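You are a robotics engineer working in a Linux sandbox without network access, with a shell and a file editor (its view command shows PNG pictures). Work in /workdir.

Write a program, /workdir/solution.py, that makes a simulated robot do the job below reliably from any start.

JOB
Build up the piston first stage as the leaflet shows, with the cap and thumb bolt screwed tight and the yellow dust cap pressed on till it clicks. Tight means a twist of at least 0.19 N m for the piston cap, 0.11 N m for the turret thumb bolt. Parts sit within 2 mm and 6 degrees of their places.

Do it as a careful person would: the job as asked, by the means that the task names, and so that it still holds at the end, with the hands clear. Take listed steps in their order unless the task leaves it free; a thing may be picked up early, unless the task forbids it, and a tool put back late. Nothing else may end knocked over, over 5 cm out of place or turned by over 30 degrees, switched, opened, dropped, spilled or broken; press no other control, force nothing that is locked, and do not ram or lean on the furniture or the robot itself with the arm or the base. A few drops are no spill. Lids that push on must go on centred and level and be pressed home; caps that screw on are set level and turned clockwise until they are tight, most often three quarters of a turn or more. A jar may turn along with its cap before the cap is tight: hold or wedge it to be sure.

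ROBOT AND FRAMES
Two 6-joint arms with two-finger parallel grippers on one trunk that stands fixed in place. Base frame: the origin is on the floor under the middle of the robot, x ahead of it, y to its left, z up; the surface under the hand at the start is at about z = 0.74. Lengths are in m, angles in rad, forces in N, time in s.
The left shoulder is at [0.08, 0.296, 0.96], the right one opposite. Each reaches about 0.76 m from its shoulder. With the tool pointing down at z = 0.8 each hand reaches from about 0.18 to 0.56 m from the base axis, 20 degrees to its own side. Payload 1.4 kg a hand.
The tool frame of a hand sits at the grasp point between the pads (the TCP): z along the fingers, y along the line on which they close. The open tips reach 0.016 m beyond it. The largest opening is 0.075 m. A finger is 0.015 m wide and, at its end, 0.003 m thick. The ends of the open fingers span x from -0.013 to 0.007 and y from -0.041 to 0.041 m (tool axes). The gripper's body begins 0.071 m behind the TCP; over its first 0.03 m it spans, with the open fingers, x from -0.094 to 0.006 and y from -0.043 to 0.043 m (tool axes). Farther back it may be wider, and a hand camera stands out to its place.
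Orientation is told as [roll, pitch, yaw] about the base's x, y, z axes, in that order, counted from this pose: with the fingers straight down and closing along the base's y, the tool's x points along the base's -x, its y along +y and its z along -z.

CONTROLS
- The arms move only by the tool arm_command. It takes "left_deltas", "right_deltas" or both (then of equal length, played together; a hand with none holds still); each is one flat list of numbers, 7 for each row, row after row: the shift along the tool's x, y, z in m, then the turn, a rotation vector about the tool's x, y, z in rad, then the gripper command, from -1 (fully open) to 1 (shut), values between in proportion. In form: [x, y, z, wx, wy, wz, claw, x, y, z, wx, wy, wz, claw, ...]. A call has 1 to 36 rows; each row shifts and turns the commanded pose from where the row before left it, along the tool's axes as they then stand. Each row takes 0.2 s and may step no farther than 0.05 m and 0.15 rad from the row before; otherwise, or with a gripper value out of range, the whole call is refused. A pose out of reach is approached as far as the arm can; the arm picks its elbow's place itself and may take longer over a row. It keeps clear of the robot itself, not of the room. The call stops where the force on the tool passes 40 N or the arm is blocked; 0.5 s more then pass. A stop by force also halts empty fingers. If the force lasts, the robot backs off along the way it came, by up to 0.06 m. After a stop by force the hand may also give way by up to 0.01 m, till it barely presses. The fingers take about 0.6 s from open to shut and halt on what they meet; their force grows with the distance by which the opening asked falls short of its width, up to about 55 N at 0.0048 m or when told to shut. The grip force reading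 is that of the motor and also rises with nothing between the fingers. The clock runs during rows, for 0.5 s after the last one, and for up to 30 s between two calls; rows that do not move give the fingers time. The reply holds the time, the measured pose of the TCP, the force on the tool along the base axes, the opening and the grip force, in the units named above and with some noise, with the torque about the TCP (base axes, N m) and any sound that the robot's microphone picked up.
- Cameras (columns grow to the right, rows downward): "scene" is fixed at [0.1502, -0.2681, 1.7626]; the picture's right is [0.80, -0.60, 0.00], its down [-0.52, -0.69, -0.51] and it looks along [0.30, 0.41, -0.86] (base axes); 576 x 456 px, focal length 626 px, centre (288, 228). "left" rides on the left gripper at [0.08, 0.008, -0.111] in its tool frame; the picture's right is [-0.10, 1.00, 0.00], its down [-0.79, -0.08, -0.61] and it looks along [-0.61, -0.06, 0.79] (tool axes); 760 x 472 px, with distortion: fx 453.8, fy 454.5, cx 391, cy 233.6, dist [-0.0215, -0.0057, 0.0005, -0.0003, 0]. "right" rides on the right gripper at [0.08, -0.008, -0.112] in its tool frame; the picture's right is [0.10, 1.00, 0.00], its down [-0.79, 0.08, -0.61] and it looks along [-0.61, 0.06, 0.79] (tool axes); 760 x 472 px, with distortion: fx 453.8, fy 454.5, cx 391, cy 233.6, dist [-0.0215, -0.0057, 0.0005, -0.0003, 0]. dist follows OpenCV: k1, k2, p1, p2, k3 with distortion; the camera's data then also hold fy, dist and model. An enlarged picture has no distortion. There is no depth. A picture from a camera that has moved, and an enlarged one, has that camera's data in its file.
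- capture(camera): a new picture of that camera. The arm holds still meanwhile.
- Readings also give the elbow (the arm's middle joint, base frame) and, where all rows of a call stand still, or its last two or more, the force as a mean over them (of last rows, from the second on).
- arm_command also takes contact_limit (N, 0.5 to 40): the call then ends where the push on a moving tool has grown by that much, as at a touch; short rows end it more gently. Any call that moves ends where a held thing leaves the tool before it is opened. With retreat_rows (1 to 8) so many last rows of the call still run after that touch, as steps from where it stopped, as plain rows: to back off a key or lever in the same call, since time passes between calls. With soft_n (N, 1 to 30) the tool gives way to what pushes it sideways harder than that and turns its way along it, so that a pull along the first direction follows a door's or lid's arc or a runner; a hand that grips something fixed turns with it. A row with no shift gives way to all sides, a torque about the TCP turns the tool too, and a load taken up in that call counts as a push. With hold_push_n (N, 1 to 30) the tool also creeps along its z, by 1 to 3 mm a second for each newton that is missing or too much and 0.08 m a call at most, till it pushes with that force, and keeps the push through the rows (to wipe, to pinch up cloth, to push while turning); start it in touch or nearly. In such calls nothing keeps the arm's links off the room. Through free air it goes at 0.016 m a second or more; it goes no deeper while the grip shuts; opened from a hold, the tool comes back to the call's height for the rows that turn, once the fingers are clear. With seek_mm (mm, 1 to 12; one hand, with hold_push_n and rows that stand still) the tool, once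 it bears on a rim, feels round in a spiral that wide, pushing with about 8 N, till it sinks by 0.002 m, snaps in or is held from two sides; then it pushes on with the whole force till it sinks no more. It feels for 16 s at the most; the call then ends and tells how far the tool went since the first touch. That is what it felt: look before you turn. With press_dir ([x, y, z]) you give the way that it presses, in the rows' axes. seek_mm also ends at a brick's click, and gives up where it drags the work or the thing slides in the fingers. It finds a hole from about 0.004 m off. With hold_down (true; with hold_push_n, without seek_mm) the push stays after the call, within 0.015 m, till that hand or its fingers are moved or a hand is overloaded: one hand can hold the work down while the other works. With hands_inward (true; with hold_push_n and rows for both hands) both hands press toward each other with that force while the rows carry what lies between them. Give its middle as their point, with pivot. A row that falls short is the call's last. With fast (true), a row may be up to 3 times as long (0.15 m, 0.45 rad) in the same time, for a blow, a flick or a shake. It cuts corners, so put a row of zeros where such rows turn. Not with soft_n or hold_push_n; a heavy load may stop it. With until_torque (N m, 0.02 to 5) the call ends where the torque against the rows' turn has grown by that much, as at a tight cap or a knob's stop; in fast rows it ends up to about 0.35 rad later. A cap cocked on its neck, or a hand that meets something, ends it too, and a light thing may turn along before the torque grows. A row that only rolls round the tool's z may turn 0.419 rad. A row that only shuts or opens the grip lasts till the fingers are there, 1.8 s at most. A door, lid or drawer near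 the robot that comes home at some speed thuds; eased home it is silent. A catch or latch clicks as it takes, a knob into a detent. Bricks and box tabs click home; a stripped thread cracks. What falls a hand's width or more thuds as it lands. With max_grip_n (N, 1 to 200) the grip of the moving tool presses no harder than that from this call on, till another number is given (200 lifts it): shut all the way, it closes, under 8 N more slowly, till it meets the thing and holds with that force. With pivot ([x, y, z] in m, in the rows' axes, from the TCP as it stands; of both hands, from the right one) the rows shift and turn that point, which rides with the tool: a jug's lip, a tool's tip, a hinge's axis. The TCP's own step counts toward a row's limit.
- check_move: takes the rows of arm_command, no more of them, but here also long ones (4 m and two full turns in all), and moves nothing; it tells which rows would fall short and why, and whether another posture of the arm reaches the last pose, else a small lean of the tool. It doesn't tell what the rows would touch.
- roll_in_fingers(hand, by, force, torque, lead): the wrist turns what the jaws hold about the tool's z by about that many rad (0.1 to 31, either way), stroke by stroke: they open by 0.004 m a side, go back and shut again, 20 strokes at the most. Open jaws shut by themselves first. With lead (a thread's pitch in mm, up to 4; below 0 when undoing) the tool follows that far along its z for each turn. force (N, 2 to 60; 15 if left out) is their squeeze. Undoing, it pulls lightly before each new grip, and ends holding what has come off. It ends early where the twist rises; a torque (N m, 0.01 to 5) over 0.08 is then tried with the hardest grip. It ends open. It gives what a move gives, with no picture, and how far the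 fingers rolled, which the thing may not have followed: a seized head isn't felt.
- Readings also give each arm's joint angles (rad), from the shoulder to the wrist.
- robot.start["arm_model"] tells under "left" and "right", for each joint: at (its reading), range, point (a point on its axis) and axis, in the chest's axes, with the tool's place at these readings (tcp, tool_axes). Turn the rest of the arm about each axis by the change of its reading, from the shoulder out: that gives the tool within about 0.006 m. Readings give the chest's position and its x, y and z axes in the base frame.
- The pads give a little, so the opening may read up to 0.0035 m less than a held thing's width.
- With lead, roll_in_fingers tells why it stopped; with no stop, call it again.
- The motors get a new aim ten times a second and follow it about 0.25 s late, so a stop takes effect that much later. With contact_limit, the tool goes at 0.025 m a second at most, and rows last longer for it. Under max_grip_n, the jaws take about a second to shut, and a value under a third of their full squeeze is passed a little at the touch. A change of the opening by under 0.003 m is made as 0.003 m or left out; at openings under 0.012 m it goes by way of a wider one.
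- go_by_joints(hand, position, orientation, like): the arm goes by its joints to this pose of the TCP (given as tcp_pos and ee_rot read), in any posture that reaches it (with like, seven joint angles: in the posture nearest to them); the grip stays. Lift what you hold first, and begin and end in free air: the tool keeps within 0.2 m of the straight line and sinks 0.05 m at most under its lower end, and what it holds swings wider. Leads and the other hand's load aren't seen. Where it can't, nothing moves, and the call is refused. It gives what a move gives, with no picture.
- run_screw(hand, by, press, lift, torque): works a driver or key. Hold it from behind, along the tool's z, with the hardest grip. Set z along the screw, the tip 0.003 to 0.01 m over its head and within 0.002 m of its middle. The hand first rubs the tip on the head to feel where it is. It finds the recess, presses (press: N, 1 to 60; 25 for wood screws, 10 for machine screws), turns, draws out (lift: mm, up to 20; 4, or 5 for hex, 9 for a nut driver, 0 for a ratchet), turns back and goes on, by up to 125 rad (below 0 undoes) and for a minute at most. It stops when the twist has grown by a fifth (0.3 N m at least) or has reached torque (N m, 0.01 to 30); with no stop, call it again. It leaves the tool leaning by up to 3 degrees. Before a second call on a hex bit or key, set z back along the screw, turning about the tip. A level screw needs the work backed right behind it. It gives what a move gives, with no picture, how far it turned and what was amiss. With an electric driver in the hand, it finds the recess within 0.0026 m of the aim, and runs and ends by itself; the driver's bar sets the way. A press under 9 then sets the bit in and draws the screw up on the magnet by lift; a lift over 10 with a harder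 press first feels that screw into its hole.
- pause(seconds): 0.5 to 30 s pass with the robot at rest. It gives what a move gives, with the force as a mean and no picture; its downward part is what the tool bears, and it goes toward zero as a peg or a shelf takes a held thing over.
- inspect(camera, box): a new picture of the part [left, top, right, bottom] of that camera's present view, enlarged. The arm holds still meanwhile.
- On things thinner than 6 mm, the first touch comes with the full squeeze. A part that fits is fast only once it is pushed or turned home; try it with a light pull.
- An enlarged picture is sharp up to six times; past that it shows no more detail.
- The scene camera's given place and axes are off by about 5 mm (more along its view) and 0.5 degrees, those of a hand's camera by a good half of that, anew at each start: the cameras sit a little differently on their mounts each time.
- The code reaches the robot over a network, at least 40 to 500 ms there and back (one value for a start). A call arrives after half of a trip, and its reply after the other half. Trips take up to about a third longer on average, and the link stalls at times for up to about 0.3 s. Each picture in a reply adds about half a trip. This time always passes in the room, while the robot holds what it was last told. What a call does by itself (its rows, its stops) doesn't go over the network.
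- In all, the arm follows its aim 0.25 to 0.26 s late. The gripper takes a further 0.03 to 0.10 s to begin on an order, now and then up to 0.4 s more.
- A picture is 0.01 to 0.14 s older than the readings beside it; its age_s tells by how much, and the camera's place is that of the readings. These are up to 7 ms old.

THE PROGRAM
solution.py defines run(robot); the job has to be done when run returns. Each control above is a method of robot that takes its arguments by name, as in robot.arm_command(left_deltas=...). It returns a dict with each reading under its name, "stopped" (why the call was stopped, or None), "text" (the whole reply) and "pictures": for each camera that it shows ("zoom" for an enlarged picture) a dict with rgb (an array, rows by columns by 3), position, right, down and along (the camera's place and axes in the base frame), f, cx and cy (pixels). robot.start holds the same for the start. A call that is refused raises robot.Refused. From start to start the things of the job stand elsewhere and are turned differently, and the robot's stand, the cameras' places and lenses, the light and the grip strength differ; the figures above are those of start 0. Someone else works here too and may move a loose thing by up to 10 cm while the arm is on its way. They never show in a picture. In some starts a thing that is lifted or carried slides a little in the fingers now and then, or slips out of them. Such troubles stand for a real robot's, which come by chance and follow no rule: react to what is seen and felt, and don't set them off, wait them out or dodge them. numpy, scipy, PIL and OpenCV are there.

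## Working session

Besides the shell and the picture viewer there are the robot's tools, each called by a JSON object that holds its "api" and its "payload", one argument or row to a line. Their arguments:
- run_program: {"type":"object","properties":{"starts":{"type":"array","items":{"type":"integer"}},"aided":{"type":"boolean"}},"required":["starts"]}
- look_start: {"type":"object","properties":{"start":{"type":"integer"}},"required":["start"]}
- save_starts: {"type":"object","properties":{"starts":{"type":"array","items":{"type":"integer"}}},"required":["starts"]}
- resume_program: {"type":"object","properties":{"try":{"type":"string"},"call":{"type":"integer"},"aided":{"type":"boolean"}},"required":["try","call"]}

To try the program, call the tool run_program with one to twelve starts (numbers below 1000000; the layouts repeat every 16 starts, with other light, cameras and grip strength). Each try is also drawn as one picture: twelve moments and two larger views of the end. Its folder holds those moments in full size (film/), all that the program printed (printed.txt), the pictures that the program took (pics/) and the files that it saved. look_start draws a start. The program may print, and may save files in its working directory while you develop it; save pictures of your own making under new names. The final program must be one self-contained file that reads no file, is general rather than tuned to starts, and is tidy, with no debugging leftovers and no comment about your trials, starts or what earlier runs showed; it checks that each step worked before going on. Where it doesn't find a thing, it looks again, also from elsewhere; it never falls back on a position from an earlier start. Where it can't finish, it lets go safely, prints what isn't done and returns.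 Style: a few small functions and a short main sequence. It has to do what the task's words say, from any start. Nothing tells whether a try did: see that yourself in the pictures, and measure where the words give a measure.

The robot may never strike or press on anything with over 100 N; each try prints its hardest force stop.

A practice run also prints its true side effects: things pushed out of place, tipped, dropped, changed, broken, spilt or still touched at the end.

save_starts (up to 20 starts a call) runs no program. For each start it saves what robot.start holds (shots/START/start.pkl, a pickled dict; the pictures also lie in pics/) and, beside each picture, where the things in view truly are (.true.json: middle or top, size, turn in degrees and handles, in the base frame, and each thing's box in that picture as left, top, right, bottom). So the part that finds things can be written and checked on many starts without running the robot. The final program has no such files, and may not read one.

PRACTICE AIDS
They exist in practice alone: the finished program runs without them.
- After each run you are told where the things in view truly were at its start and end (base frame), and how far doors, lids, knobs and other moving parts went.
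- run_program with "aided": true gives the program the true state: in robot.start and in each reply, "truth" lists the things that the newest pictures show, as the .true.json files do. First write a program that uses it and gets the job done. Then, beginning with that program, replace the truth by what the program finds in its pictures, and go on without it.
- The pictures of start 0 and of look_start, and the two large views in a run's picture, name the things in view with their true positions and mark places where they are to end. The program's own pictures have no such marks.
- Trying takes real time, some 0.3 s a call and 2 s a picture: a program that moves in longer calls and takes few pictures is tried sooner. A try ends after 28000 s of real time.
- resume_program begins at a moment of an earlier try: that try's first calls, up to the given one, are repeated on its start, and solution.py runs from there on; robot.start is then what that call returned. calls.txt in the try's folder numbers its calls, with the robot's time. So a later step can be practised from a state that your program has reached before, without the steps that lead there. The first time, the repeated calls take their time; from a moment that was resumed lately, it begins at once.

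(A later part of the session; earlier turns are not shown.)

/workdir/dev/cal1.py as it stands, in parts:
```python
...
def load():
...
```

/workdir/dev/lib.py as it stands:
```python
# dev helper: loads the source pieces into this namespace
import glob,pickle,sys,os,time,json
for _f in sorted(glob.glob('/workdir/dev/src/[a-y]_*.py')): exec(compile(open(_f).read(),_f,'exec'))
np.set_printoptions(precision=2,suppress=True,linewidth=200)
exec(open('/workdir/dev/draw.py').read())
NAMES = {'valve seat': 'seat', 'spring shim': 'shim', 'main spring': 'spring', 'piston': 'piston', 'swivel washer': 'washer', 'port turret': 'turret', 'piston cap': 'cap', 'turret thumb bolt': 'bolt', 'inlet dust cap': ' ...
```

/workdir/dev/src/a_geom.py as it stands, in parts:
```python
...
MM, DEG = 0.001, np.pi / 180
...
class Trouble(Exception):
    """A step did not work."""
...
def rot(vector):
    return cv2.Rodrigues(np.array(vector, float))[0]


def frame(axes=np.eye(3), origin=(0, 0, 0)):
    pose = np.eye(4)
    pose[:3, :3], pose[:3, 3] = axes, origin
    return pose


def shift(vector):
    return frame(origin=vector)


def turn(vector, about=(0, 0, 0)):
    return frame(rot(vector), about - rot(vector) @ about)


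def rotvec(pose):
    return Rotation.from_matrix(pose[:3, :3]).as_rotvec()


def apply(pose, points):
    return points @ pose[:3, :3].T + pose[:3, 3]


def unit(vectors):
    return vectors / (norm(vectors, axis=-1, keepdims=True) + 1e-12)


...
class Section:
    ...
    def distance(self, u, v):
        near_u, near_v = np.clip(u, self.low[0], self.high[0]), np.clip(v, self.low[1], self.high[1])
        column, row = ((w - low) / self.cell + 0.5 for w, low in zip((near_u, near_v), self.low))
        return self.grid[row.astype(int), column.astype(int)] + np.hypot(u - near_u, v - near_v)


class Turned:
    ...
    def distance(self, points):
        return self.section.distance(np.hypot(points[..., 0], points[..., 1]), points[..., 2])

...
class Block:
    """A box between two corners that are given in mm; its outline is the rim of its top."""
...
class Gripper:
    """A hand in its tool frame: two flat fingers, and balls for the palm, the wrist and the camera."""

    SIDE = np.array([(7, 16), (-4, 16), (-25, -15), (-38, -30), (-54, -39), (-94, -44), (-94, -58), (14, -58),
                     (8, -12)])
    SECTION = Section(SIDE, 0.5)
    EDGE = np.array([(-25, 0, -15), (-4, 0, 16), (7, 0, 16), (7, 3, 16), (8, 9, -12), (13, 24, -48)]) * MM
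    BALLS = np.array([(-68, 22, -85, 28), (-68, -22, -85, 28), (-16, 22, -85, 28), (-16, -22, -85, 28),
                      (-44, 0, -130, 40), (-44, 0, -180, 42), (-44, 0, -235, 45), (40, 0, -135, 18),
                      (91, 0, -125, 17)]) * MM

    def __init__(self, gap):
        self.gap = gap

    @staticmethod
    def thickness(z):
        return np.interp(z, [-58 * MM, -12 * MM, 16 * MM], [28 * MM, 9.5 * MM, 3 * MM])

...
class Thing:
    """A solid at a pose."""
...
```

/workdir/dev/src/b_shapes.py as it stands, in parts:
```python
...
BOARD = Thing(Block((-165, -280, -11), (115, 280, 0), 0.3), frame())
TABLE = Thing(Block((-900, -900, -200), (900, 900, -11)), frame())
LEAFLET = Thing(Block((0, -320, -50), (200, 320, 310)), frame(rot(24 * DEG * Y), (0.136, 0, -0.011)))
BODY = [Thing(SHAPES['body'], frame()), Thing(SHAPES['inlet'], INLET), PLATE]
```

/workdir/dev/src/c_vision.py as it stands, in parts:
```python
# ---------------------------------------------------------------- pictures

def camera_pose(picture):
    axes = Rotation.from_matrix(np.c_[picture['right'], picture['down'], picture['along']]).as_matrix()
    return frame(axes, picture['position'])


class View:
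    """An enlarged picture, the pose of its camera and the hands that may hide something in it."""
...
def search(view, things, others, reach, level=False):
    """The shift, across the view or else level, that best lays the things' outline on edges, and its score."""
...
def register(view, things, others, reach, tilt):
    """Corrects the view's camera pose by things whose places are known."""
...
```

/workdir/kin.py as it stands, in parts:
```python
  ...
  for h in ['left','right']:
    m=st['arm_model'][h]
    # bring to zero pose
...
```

View /workdir/m.png

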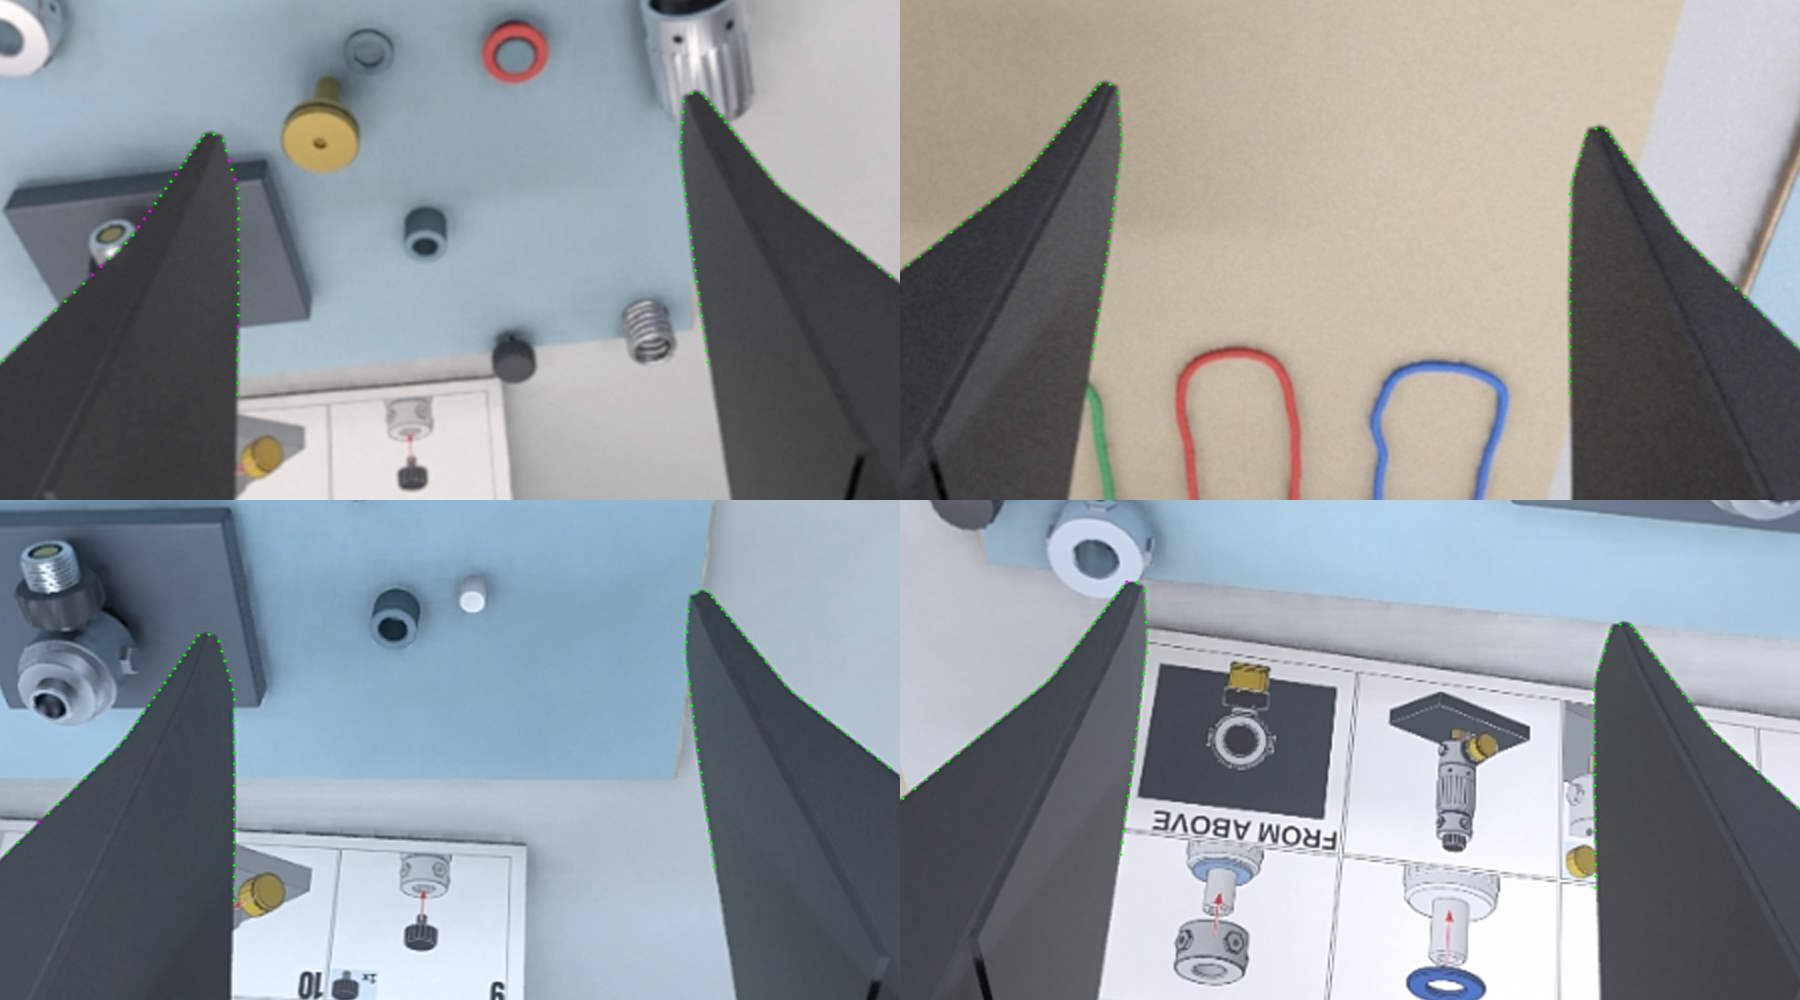

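```bash
cd /workdir/dev/src
python3 - <<'E'
import re,pickle
s=open('a_geom.py').read()
s=s.replace("""    EDGE = np.array([(-25, 0, -15), (-4, 0, 16), (7, 0, 16), (7, 3, 16), (8, 9, -12), (13, 24, -48)]) * MM
""","""    EDGE = np.array([(-26.7, 0, -13.7), (-5.7, 0, 14.3), (5.8, 0, 14.6), (7, 2.3, 14), (8, 6.6, -14.2),
                     (10.5, 14.2, -39.4)]) * MM
""")
s=s.replace("[28 * MM, 9.5 * MM, 3 * MM]","[22 * MM, 7.5 * MM, 3 * MM]")
open('a_geom.py','w').write(s)
st=pickle.load(open('/workdir/shots/0/start.pkl','rb'))
for j in st['arm_model']['left']['joints'] if 'joints' in st['arm_model']['left'] else st['arm_model']['left'].items(): print(j)
print({k:v for k,v in st['pictures']['scene'].items() if k!='rgb'})
E
cat > d_arm.py <<'E'
# ---------------------------------------------------------------- arms

DOWN = np.diag([-1.0, 1, -1])
OPEN = 0.075
UPPER_ARM, FOREARM, WRIST, REACH = 0.264, np.array([0.245, 0, 0.06]), 0.074, np.array([0.044, 0, 0.1663])
LIMITS = np.array([[-2.0, -1.4, 0.7, -1.52, -1.45, -1.98], [2.0, 2.0, 2.95, 1.52, 1.45, 1.98]])
FRICTION = np.array([[-3, -16, -12, -11, -13, -10], [3, 20, 12, 14, 13, 10]]) * 0.001
MIDDLE = np.array([0, 0.5, 1.4, 1.0, 0, 0])
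MODEL_SLACK = np.array([0.05] * 6 + [0.015] * 6 + [0.012, 0.012, 0.005])


def forward(q):
    """The tool's pose, seen from the shoulder's foot, for swing, shoulder, elbow, wrist pitch, wrist yaw and roll."""
    upper, fore, wrist = (rot(angle * Y) for angle in np.cumsum(q[1:4] - [0, np.pi / 2, np.pi / 2]))
    axes = wrist @ rot(q[4] * X) @ rot(q[5] * Z) @ DOWN
    origin = 0.02 * X + UPPER_ARM * upper[:, 2] + fore @ FOREARM - WRIST * wrist[:, 2] + axes @ REACH
    return frame(rot(q[0] * Z)) @ frame(axes, origin)


def backward(pose):
    """The joint angles for a pose; not-a-number beyond the arm's length."""
    x, y, z = pose[:3, 3] - pose[:3, :3] @ REACH
    heading = np.arctan2(y, x)
    axes = rot(-heading * Z) @ pose[:3, :3] @ DOWN
    pitch = np.arctan2(axes[0, 2], axes[2, 2])
    out, up, length = np.hypot(x, y) - 0.02 + WRIST * np.sin(pitch), z + WRIST * np.cos(pitch), norm(FOREARM)
    cosine = (out ** 2 + up ** 2 - UPPER_ARM ** 2 - length ** 2) / (2 * UPPER_ARM * length)
    bend = np.arccos(cosine) if abs(cosine) < 1 else np.nan
    shoulder = np.arctan2(out, up) - np.arctan2(length * np.sin(bend), UPPER_ARM + length * cosine)
    elbow = bend + np.arctan2(FOREARM[2], FOREARM[0])
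    return np.array([heading, shoulder, elbow, pitch + np.pi - shoulder - elbow,
                     np.arcsin(np.clip(-axes[1, 2], -1, 1)), np.arctan2(axes[1, 0], axes[1, 1])])


def rows_between(a, b, length, angle):
    """In how many steps of that length and angle the tool gets from one pose to another."""
    return max(norm(b[:3, 3] - a[:3, 3]) / length, norm(rotvec(inv(a) @ b)) / angle)


class Camera:
    def __init__(self, robot, name):
        self.robot, self.name, self.lens = robot, name, robot.start['pictures'][name]
        self.mount = camera_pose(self.lens)

    def camera(self):
        return self.mount

    def picture(self, point, span):
        """An enlarged picture that shows about span metres round a point."""
        size = np.array(self.lens['rgb'].shape[1::-1])
        x, y, depth = apply(inv(self.camera()), point)
        zoom = np.clip(size[1] * depth / (self.lens['f'] * span), 1.02, 6)
        half = size / zoom / 2
        middle = [self.lens['cx'], self.lens['cy']] + self.lens['f'] * np.array([x, y]) / max(depth, 0.01)
        middle = np.clip(middle, half + 1, size - half - 1)
        reply = self.robot.inspect(camera=self.name, box=np.r_[middle - half, middle + half].tolist())
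        self.read(reply)
        return reply['pictures']['zoom']

    def read(self, reply):
        pass


class Arm(Camera):
    """An arm and its camera. Joint angles are the motors' readings; pose() corrects them by what was seen."""

    def __init__(self, robot, name, side):
        super().__init__(robot, name)
        self.side, self.foot = side, shift([0.06, 0.3 * side, 0.96])
        self.base, self.errors, self.sightings = frame(), np.zeros(15), []
        self.read(robot.start)
        self.mount = inv(self.pose()) @ self.mount
        self.aim, self.asked, self.lags = self.q, OPEN, FRICTION.copy()
        self.load = None

    def read(self, reply):
        axes = Rotation.from_euler('xyz', reply[self.name + '_ee_rot']).as_matrix() @ DOWN
        self.q = backward(inv(self.foot) @ frame(axes, reply[self.name + '_tcp_pos']))
        self.gap = reply[self.name + '_grip_width']

    def pose(self, q=None, errors=None):
        q, errors = self.q if q is None else q, self.errors if errors is None else errors
        return self.base @ self.foot @ shift(errors[12:]) @ forward(q + errors[:6] + errors[6:12] * (q - MIDDLE))

    def joints(self, pose):
        true = backward(inv(self.base @ self.foot @ shift(self.errors[12:])) @ pose)
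        return MIDDLE + (true - self.errors[:6] - MIDDLE) / (1 + self.errors[6:12])

    def camera(self):
        return self.pose() @ self.mount

    def hand(self):
        return Thing(Gripper(self.gap), self.pose())

    def learn(self, camera, point):
        """Refits the arm's errors, given where its camera truly was while it looked at a point."""
        tool = camera @ inv(self.mount)
        self.sightings = [old for old in self.sightings if np.abs(old[0] - self.q).max() > 0.15]
        self.sightings.append((self.q, tool, point))

        def misses(errors):
            wrong = [(self.pose(q, errors) @ inv(tool), point) for q, tool, point in self.sightings]
            return np.concatenate([np.r_[(apply(w, point) - point) / MM, rotvec(w) / 0.006] for w, point in wrong]
                                  + [errors / MODEL_SLACK])

        self.errors = least_squares(misses, self.errors, x_scale=MODEL_SLACK, max_nfev=5).x

    def play(self, aims, **options):
        """Sends the motors through these aims, a row each at the least. Returns the last reply."""
        rows, ends, claw = [], [], 1 - 2 * self.asked / OPEN
        for start, end in zip([self.aim, *aims], aims):
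            count = 1 + int(rows_between(forward(start), forward(end), 0.044, 0.135))
            steps = np.linspace(start, end, count + 1)
            for a, b in zip(steps, steps[1:]):
                step = inv(forward(a)) @ forward(b)
                rows.append([*step[:3, 3], *rotvec(step), claw])
                ends.append(b)
        for first in range(0, len(rows), 36):
            reply = self.robot.arm_command(**{self.name + '_deltas': np.ravel(rows[first:first + 36]).tolist()},
                                           **options)
            self.read(reply)
            self.aim = ends[first:first + 36][-1]
            if reply['stopped']:
                self.aim = self.q
                break
        return reply

    def follow(self, path, free=True, **options):
        """Follows joint angles. A joint trails its aim by a lag that depends on its direction; the aims lead by it."""
        aims, last, lag, way = [], self.q, self.aim - self.q, np.full(6, -1)
        for q in path:
            moves = np.abs(q - last) > 0.0004
            way = np.where(moves, q > last, way)
            lag, last = np.where(moves, self.lags[way, range(6)], lag), np.where(moves, q, last)
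            aims.append(last + lag)
        reply = self.play(aims, **options)
        if free and not reply['stopped']:
            lag = np.clip(self.aim - self.q, FRICTION[way, range(6)] - 0.02, FRICTION[way, range(6)] + 0.02)
            self.lags[way, range(6)] = np.where(way >= 0, lag, self.lags[way, range(6)])
        return reply

    def line(self, goal, step):
        """The joint angles along a straight line to a pose."""
        start = self.pose()
        count = 1 + int(rows_between(start, goal, step, 0.08))
        motion, angle = goal[:3, 3] - start[:3, 3], rotvec(inv(start) @ goal)
        path = [self.joints(shift(share * motion) @ start @ turn(share * angle))
                for share in np.linspace(0, 1, count + 1)[1:]]
        if not (margin(np.array(path)) > -0.03).all():
            raise Trouble(f'the {self.name} arm cannot reach there')
        return path

    def slide(self, goal, step=0.012, within=0.003):
        """Goes straight to a pose in free air, and takes up what it is then still short of it."""
        for _ in range(5):
            self.follow(self.line(goal, step))
            if rows_between(self.pose(), goal, within, 0.01 + 5 * within) < 1:
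                break

    def grip(self, gap, force=None):
        self.asked = np.clip(gap, 0, OPEN)
        self.play([self.aim], **({'max_grip_n': force} if force else {}))


def margin(q):
    """How far joint angles are from the nearest limit."""
    return np.nan_to_num(np.minimum(q - LIMITS[0], LIMITS[1] - q).min(-1), nan=-1)


E
cat > e_cell.py <<'E'
# ---------------------------------------------------------------- the work place

class Cell:
    """The robot, and what is known about the things round it."""

    def __init__(self, robot):
        self.scene, self.arms = Camera(robot, 'scene'), [Arm(robot, 'left', 1), Arm(robot, 'right', -1)]
        self.platform = Thing(Block((-400, -440, 0), (160, 440, 864)), frame())
        self.stack, self.loose = list(BODY), {}

    def set_origin(self, point):
        """Puts the site frame's origin at this point of the frame used so far."""
        back = shift(-np.array(point))
        self.scene.mount, self.platform.pose = back @ self.scene.mount, back @ self.platform.pose
        for arm in self.arms:
            arm.base = back @ arm.base

    def other(self, arm):
        return self.arms[arm is self.arms[0]]

    def look(self, eye, point, span):
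        picture = eye.picture(np.array(point), span)
        return View(picture, eye.camera(), [arm.hand() for arm in self.arms])

    def things(self, but=None):
        return [*self.stack, *FIXTURES, *(thing for name, thing in self.loose.items() if name != but)]

    def room(self, arm, poses, gap, but=None, load=None):
        """For each pose of the hand, the distance to the nearest obstacle."""
        probes = Gripper(gap).probes()
        if load:
            rim = np.insert(load.solid.corners, 1, 0, axis=1)
            points = apply(load.pose, np.vstack([rim @ rot(k * np.pi / 4 * Z) for k in range(8)]))
            probes = np.vstack([probes, np.c_[points, np.zeros(len(points))]])
        points = np.array([apply(pose, probes[:, :3]) for pose in poses])
        near = [thing.distance(points) for thing in (*self.things(but), BOARD, TABLE)]
        near += [LEAFLET.distance(points), self.platform.distance(points) - 0.01,
                 self.other(arm).hand().distance(points) - 0.03]
        return (np.min(near, axis=0) - probes[:, 3]).min(1)


def strain(arm, pose):
    """A cost that grows toward the joints' limits."""
    spare = margin(arm.joints(pose))
    return np.exp(-spare / 0.1) if spare > 0 else np.inf


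def travel(cell, arm, goal):
    """Takes the hand to a pose by its joints, as low as the obstacles allow."""
    ends, routes = np.array([arm.q, arm.joints(goal)]), []
    for height in (-1, 0.06, 0.1, 0.14, 0.18, 0.22, 0.27, 0.33):
        lifts = [max(height - arm.pose(q)[2, 3], 0) / norm(forward(q)[:2, 3]) for q in ends]
        over = np.clip(ends + np.outer(lifts, [0, -1, 0, 1, 0, 0]), *LIMITS)
        corners = [ends[0], *over, ends[1]]
        path = np.vstack([np.linspace(a, b, 2 + int(rows_between(forward(a), forward(b), 0.03, 0.11)))[1:]
                          for a, b in zip(corners, corners[1:]) if np.abs(a - b).max() > 0] or [ends[1]])
        fine = np.vstack([path, (path[1:] + path[:-1]) / 2])
        room = cell.room(arm, [arm.pose(q) for q in fine], arm.gap, load=arm.load)
        routes.append((np.exp(-room / 0.006).sum() + 0.01 * len(path), room.min(), path))
    _, room, path = min(routes, key=lambda route: route[0])
    if room < -0.003:
        raise Trouble(f'no free way for the {arm.name} arm')
    reply = arm.follow([*path[:-1], (path[-1] * 3 + path[max(len(path) - 2, 0)]) / 4, path[-1]])
    if reply['stopped']:
        raise Trouble(f'the {arm.name} arm was stopped: {reply["stopped"]}')


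def parking(arm):
    return arm.pose(np.array([0.75 * arm.side, -0.25, 1.75, 1.35, 0, 0]))


def vantage(cell, arm, point, distance, heading, pitch):
    """A free pose whose camera looks at a point, with the hand about so turned from the arm's line and so pitched."""
    ray = unit(np.array([-0.45, 0, 0.89]))
    bearing = np.arctan2(*(point - (arm.base @ arm.foot)[:3, 3])[1::-1])
    poses, costs = [], []
    for yaw in np.arange(-1.6, 1.61, 0.2):
        for tilt in np.arange(-0.2, 1.11, 0.16):
            for scale in (0.85, 1, 1.2):
                axes = rot((bearing + yaw) * Z) @ rot(-tilt * Y) @ DOWN
                pose = frame(axes, point - axes @ (scale * distance * ray + arm.mount[:3, 3]))
                cost = strain(arm, pose) + (yaw - heading) ** 2 + 2 * (tilt - pitch) ** 2 + 4 * (scale - 1) ** 2
                poses.append(pose)
                costs.append(cost)
    best = np.argsort(costs)[:80]
    costs = np.array(costs)[best] + np.exp((0.03 - cell.room(arm, [poses[k] for k in best], OPEN)) / 0.01)
    return poses[best[costs.argmin()]]


def sight(cell, arm, view, others=(), reach=0.008, tilt=0.012):
    """Registers a hand camera's view on the body and lets the arm learn from it. Tells whether that worked."""
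    before = view.pose
    score = register(view, cell.stack, others, reach, tilt)
    if score < 0.3:
        view.pose = before
        return False
    arm.learn(view.pose, 0.08 * Z)
    return True


def calibrate(cell, arm):
    """Finds where the camera sits on the hand, and how the arm's readings differ from its true poses."""
    middle, seen = 0.05 * Z, 0
    for heading, pitch in ((0, 0.5), (-0.8, 0.2), (-0.4, 0.9), (0.5, 0.1), (0.9, 0.7), (0, 0.2), (0.4, 0.6)):
        travel(cell, arm, vantage(cell, arm, middle, 0.27 if seen else 0.33, heading * arm.side, pitch))
        if not seen:
            view = cell.look(arm, arm.pose()[:3, 3], 0.07)
            fingers, view.hands = [arm.hand()], []
            view.pose = inv(search(view, fingers, [], 0.012)[0]) @ view.pose
            motion, score = fit([view], fingers, [], [0.004] * 3 + [0.005] * 3, 10)
            if score < 0.35:
                continue
            arm.mount = inv(motion @ arm.pose()) @ view.pose
        view = cell.look(arm, middle, 0.16 if seen else 0.22)
        seen += sight(cell, arm, view, [], *((0.02, 0.04) if seen else (0.055, 0.08)))
        if seen == 5:
            break
    if seen < 3:
        raise Trouble(f'the {arm.name} camera did not find the body')
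    travel(cell, arm, parking(arm))


def set_up(robot):
    """Clears the view, finds the body and calibrates both arms on it."""
    cell = Cell(robot)
    cell.set_origin((0.455, 0, 0.751))
    for arm in cell.arms:
        arm.follow(np.linspace(arm.q, arm.joints(parking(arm)), 10)[1:])
    view = cell.look(cell.scene, (0, 0, 0), 1)
    cell.set_origin(search(view, [*BODY, BOARD], [], 0.16, level=True)[0][:3, 3])
    view = cell.look(cell.scene, 0.04 * Z, 0.2)
    cell.set_origin(search(view, BODY, [], 0.03, level=True)[0][:3, 3])
    view.pose = cell.scene.mount
    register(view, BODY, [], 0.005, 0.008)
    cell.scene.mount = view.pose
    for arm in cell.arms:
        calibrate(cell, arm)
    return cell


E
echo "FIXTURES = []

" >> b_shapes.py
cat > /tmp/b.py <<'E'
import sys;sys.path.insert(0,'/workdir/dev')
from lib import *
for n in range(16):
    s=pickle.load(open(f'/workdir/shots/{n}/start.pkl','rb'));p=s['pictures']['scene']
    T={}
    for f in glob.glob(f'/workdir/shots/{n}/pics/*.true.json'):
        for t in json.load(open(f))['things']: T[t['name']]=t
    v=View(p,shift([-.455,0,-.751])@camera_pose(p),[]);t=time.time()
    m,sc=search(v,[*BODY,BOARD],[],.16,level=True)
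    print(n,m[:2,3]+[.455,0],T.get('first stage body',{}).get('centre'),round(sc,2),round(time.time()-t,2),p['position'],p['f'],'dist' in p)
E
python3 /tmp/b.py
```

```text
('at', [0.19635, 0.11764, 0.0, 1.60239, 1.41773, 1.58319, 0.19443])
('range', [[-2.58309, 3.01942], [-1.53589, 2.05949], [0.0, 0.0], [0.03491, 3.05433], [-1.53589, 1.53589], [0.03491, 3.10669], [-2.05949, 2.05949]])
('point', [[0.06, 0.3, -0.0409], [0.0796, 0.2961, 0.0], [0.0796, 0.2961, 0.0], [0.11, 0.29, 0.2622], [0.3564, 0.241, 0.2851], [0.3954, 0.2333, 0.2112], [0.3569, 0.2414, 0.1758]])
('axis', [[0.0, 0.0, -1.0], [0.1952, 0.9808, 0.0], [0.0, 0.0, 0.0], [0.1952, 0.9808, 0.0], [0.1952, 0.9808, 0.0], [0.9808, -0.1952, 0.0038], [-0.0061, -0.0114, 0.9999]])
('slides', [False, False, False, False, False, False, False])
('tcp', [0.3137, 0.243, 0.0445])
('tool_axes', [[-1.0, 0.0021, -0.0061], [0.002, 0.9999, 0.0114], [0.0061, 0.0114, -0.9999]])
{'position': array([ 0.1502, -0.2681,  1.7626]), 'right': array([ 0.8025, -0.5967,  0.    ]), 'down': array([-0.515 , -0.6926, -0.5051]), 'along': array([ 0.3014,  0.4053, -0.8631]), 'f': 626.4, 'cx': 288.0, 'cy': 228.0, 'age_s': 0.058}
0 [0.53 0.07] [0.53, 0.07, 0.794] 0.53 0.07 [ 0.15 -0.27  1.76] 626.4 False
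1 [ 0.38 -0.09] [0.38, -0.08, 0.794] 0.48 0.06 [-0.07 -1.09  1.5 ] 626.4 False
2 [ 0.43 -0.04] [0.43, -0.03, 0.794] 0.52 0.06 [ 0.04 -0.72  1.13] 626.4 False
3 [0.53 0.02] [0.53, 0.02, 0.794] 0.49 0.06 [0.11 0.57 1.35] 610.6 False
4 [ 0.42 -0.04] [0.43, -0.03, 0.794] 0.5 0.06 [ 0.13 -0.62  1.46] 560.8 False
5 [0.42 0.07] [0.43, 0.07, 0.794] 0.53 0.06 [0.1  0.86 1.16] 537.8 False
6 [ 0.47 -0.04] [0.48, -0.03, 0.794] 0.52 0.06 [ 0.22 -0.56  1.52] 540.3 False
7 [ 0.44 -0.1 ] [0.43, -0.08, 0.794] 0.4 0.07 [0.12 0.58 1.39] 588.3 False
8 [ 0.44 -0.08] [0.43, -0.08, 0.794] 0.52 0.06 [ 0.17 -0.01  1.72] 517.1 False
9 [0.54 0.08] None 0.54 0.07 [-0.07 -0.35  1.66] 592.3 False
10 [ 0.38 -0.08] [0.38, -0.08, 0.794] 0.59 0.07 [ 0.12 -0.85  1.08] 550.7 False
11 [ 0.53 -0.03] [0.53, -0.03, 0.794] 0.54 0.06 [ 0.39 -0.71  1.38] 542.2 False
12 [ 0.38 -0.08] [0.38, -0.08, 0.794] 0.53 0.06 [ 0.04 -0.74  1.38] 549.2 False
13 [0.44 0.04] [0.43, 0.02, 0.794] 0.46 0.06 [ 0.02 -0.98  1.56] 626.4 False
14 [ 0.38 -0.07] [0.38, -0.08, 0.794] 0.59 0.06 [0.04 0.15 1.79] 578.8 False
15 [ 0.48 -0.01] [0.48, -0.03, 0.794] 0.56 0.06 [0.12 0.27 1.77] 626.4 False
```

```bash
cd /workdir/dev
cat > harness.py <<'E'


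# ================================================================ dev harness
import pickle, time, traceback, os
np.set_printoptions(precision=2, suppress=True, linewidth=200)
LOG = dict(calls=[], views=[], notes=[])
class Spy:
    def __init__(self, robot):
        self.robot, self.start, self.Refused, self.n, self.last = robot, robot.start, robot.Refused, 0, robot.start
        self.truth = {t['name']: t for t in robot.start.get('truth', [])}
        LOG['truth0'] = dict(self.truth); LOG['lens'] = {k: {a: b for a, b in p.items() if a != 'rgb'} for k, p in robot.start['pictures'].items()}
    def __getattr__(self, name):
        def call(**kw):
            t = time.time(); r = getattr(self.robot, name)(**kw); self.n += 1; self.last = r
            for x in r.get('truth', []) or []: self.truth[x['name']] = x
            LOG['calls'].append(dict(n=self.n, name=name, kw=kw, real=time.time() - t, reply={k: v for k, v in r.items() if k != 'pictures'}))
            return r
        return call
SPY = None
def note(*a):
    s = '[%d %.0fs] ' % (SPY.n, SPY.last.get('time_s', -1)) + ' '.join(('%.2f' % x if isinstance(x, float) else str(x)) for x in a)
    LOG['notes'].append(s); open('log.txt', 'a').write(s + '\n')
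_look = Cell.look
def _spy_look(self, eye, point, span):
    v = _look(self, eye, point, span)
    v.rec = dict(n=SPY.n, eye=eye.name, pose0=v.pose.copy(), hands=[(h.solid.gap, h.pose) for h in v.hands], q=getattr(eye, 'q', None), aim=getattr(eye, 'aim', None),
                 point=np.array(point), span=span, pic={k: x for k, x in SPY.last['pictures']['zoom'].items() if k != 'rgb'}, fits=[], mount=eye.mount, base=self.arms[0].base)
    LOG['views'].append(v.rec); return v
Cell.look = _spy_look
def _name(solid):
    for k, s in SHAPES.items():
        if s is solid: return k
    if solid is PLATE.solid: return 'plate'
    return ('hand', solid.gap) if isinstance(solid, Gripper) else '?'
_fit = fit
def fit(views, things, others, slack, width=8):
    m, sc = _fit(views, things, others, slack, width)
    for v in views:
        if hasattr(v, 'rec'):
            v.rec['fits'].append(dict(cam=v.pose.copy(), things=[(_name(t.solid), m @ t.pose) for t in things], others=[(_name(t.solid), t.pose) for t in others], score=sc))
    return m, sc
_real_run = globals().get('run')
def run(robot):
    global SPY
    SPY = Spy(robot); t = time.time()
    try:
        (globals().get('experiment') or _real_run)(SPY)
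    except Exception:
        note(traceback.format_exc()); print(traceback.format_exc()[-700:])
    finally:
        note('real', time.time() - t, 'cpu', time.process_time())
        pickle.dump(LOG, open('log.pkl', 'wb'))
E
cat > build.sh <<'E'
#!/bin/bash
# build.sh [experiment.py]: sources + harness (+ experiment); build.sh final: sources only
cd /workdir
if [ "$1" = final ]; then cat dev/src/[a-y]_*.py > solution.py; else cat dev/src/[a-y]_*.py dev/harness.py $1 > solution.py; fi
python3 -m py_compile solution.py && wc -l solution.py; rm -rf __pycache__
E
chmod +x build.sh
cat > e1.py <<'E'
def experiment(robot):
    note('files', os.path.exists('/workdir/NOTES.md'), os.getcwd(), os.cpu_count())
    cell = set_up(robot)
    B = np.array(robot.truth['first stage job board']['centre']) + [.025, 0, 0]; B[2] = .751
    LOG['B'] = B; LOG['errors'] = [a.errors for a in cell.arms]
    note('origin err', (inv(cell.arms[0].base)[:3, 3] - B) * 1000)
    for a in cell.arms: note(a.name, a.errors * 1000, len(a.sightings))
    LOG['marks'] = [robot.n]
    cell.look(cell.scene, (-.05, 0, 0), 1)
    NM = ['valve seat', 'spring shim', 'main spring', 'piston', 'swivel washer', 'port turret', 'piston cap', 'turret thumb bolt', 'inlet dust cap']
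    for a in cell.arms:
        for p in ((-.15, .08), (-.13, .3), (.05, .3), (.07, .1)):
            p = np.array([p[0], p[1] * a.side, 0])
            travel(cell, a, vantage(cell, a, p, 0.36, 0, 0.1))
            cell.look(a, p, 1)
        travel(cell, a, parking(a))
    LOG['marks'].append(robot.n)
    for n in NM:
        if n in robot.truth: cell.look(cell.scene, np.array(robot.truth[n]['centre']) - B, 0.1); LOG['views'][-1]['tag'] = n
    LOG['marks'].append(robot.n); LOG['truth1'] = dict(robot.truth)
    a = cell.arms[B[1] < 0.0]
    bearing = np.arctan2(*(-(a.base @ a.foot)[:3, 3])[1::-1])
    T0 = frame(rot((bearing + .2) * Z) @ rot(-0.55 * Y) @ DOWN, (0, 0, .125))
    travel(cell, a, shift(0.02 * Z) @ T0); a.slide(T0)
    rng = np.random.default_rng(0); LOG['fine'] = []
    def step(T, tag, stp=0.012):
        a.follow(a.line(T, stp)); LOG['fine'].append((robot.n, tag, T, a.pose(), a.joints(T), a.q, a.aim, a.lags.copy()))
    for k in range(8):
        T = shift(rng.normal(size=3) * (.0015 if k % 2 else .0006)) @ T0 @ turn(rng.normal(size=3) * .003)
        for i in range(3): step(T, ('fine', k, i))
        v = cell.look(a, 0.07 * Z, 0.07); register(v, cell.stack, [], .008, .012)
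        if k % 2:
            step(shift(-.01 * Z) @ T, ('down', k, 0), 0.003)
            v = cell.look(a, 0.07 * Z, 0.07); register(v, cell.stack, [], .008, .012)
            step(shift(.01 * Z) @ T, ('up', k, 0))
E
./build.sh dev/e1.py
```

```text
761 solution.py
```

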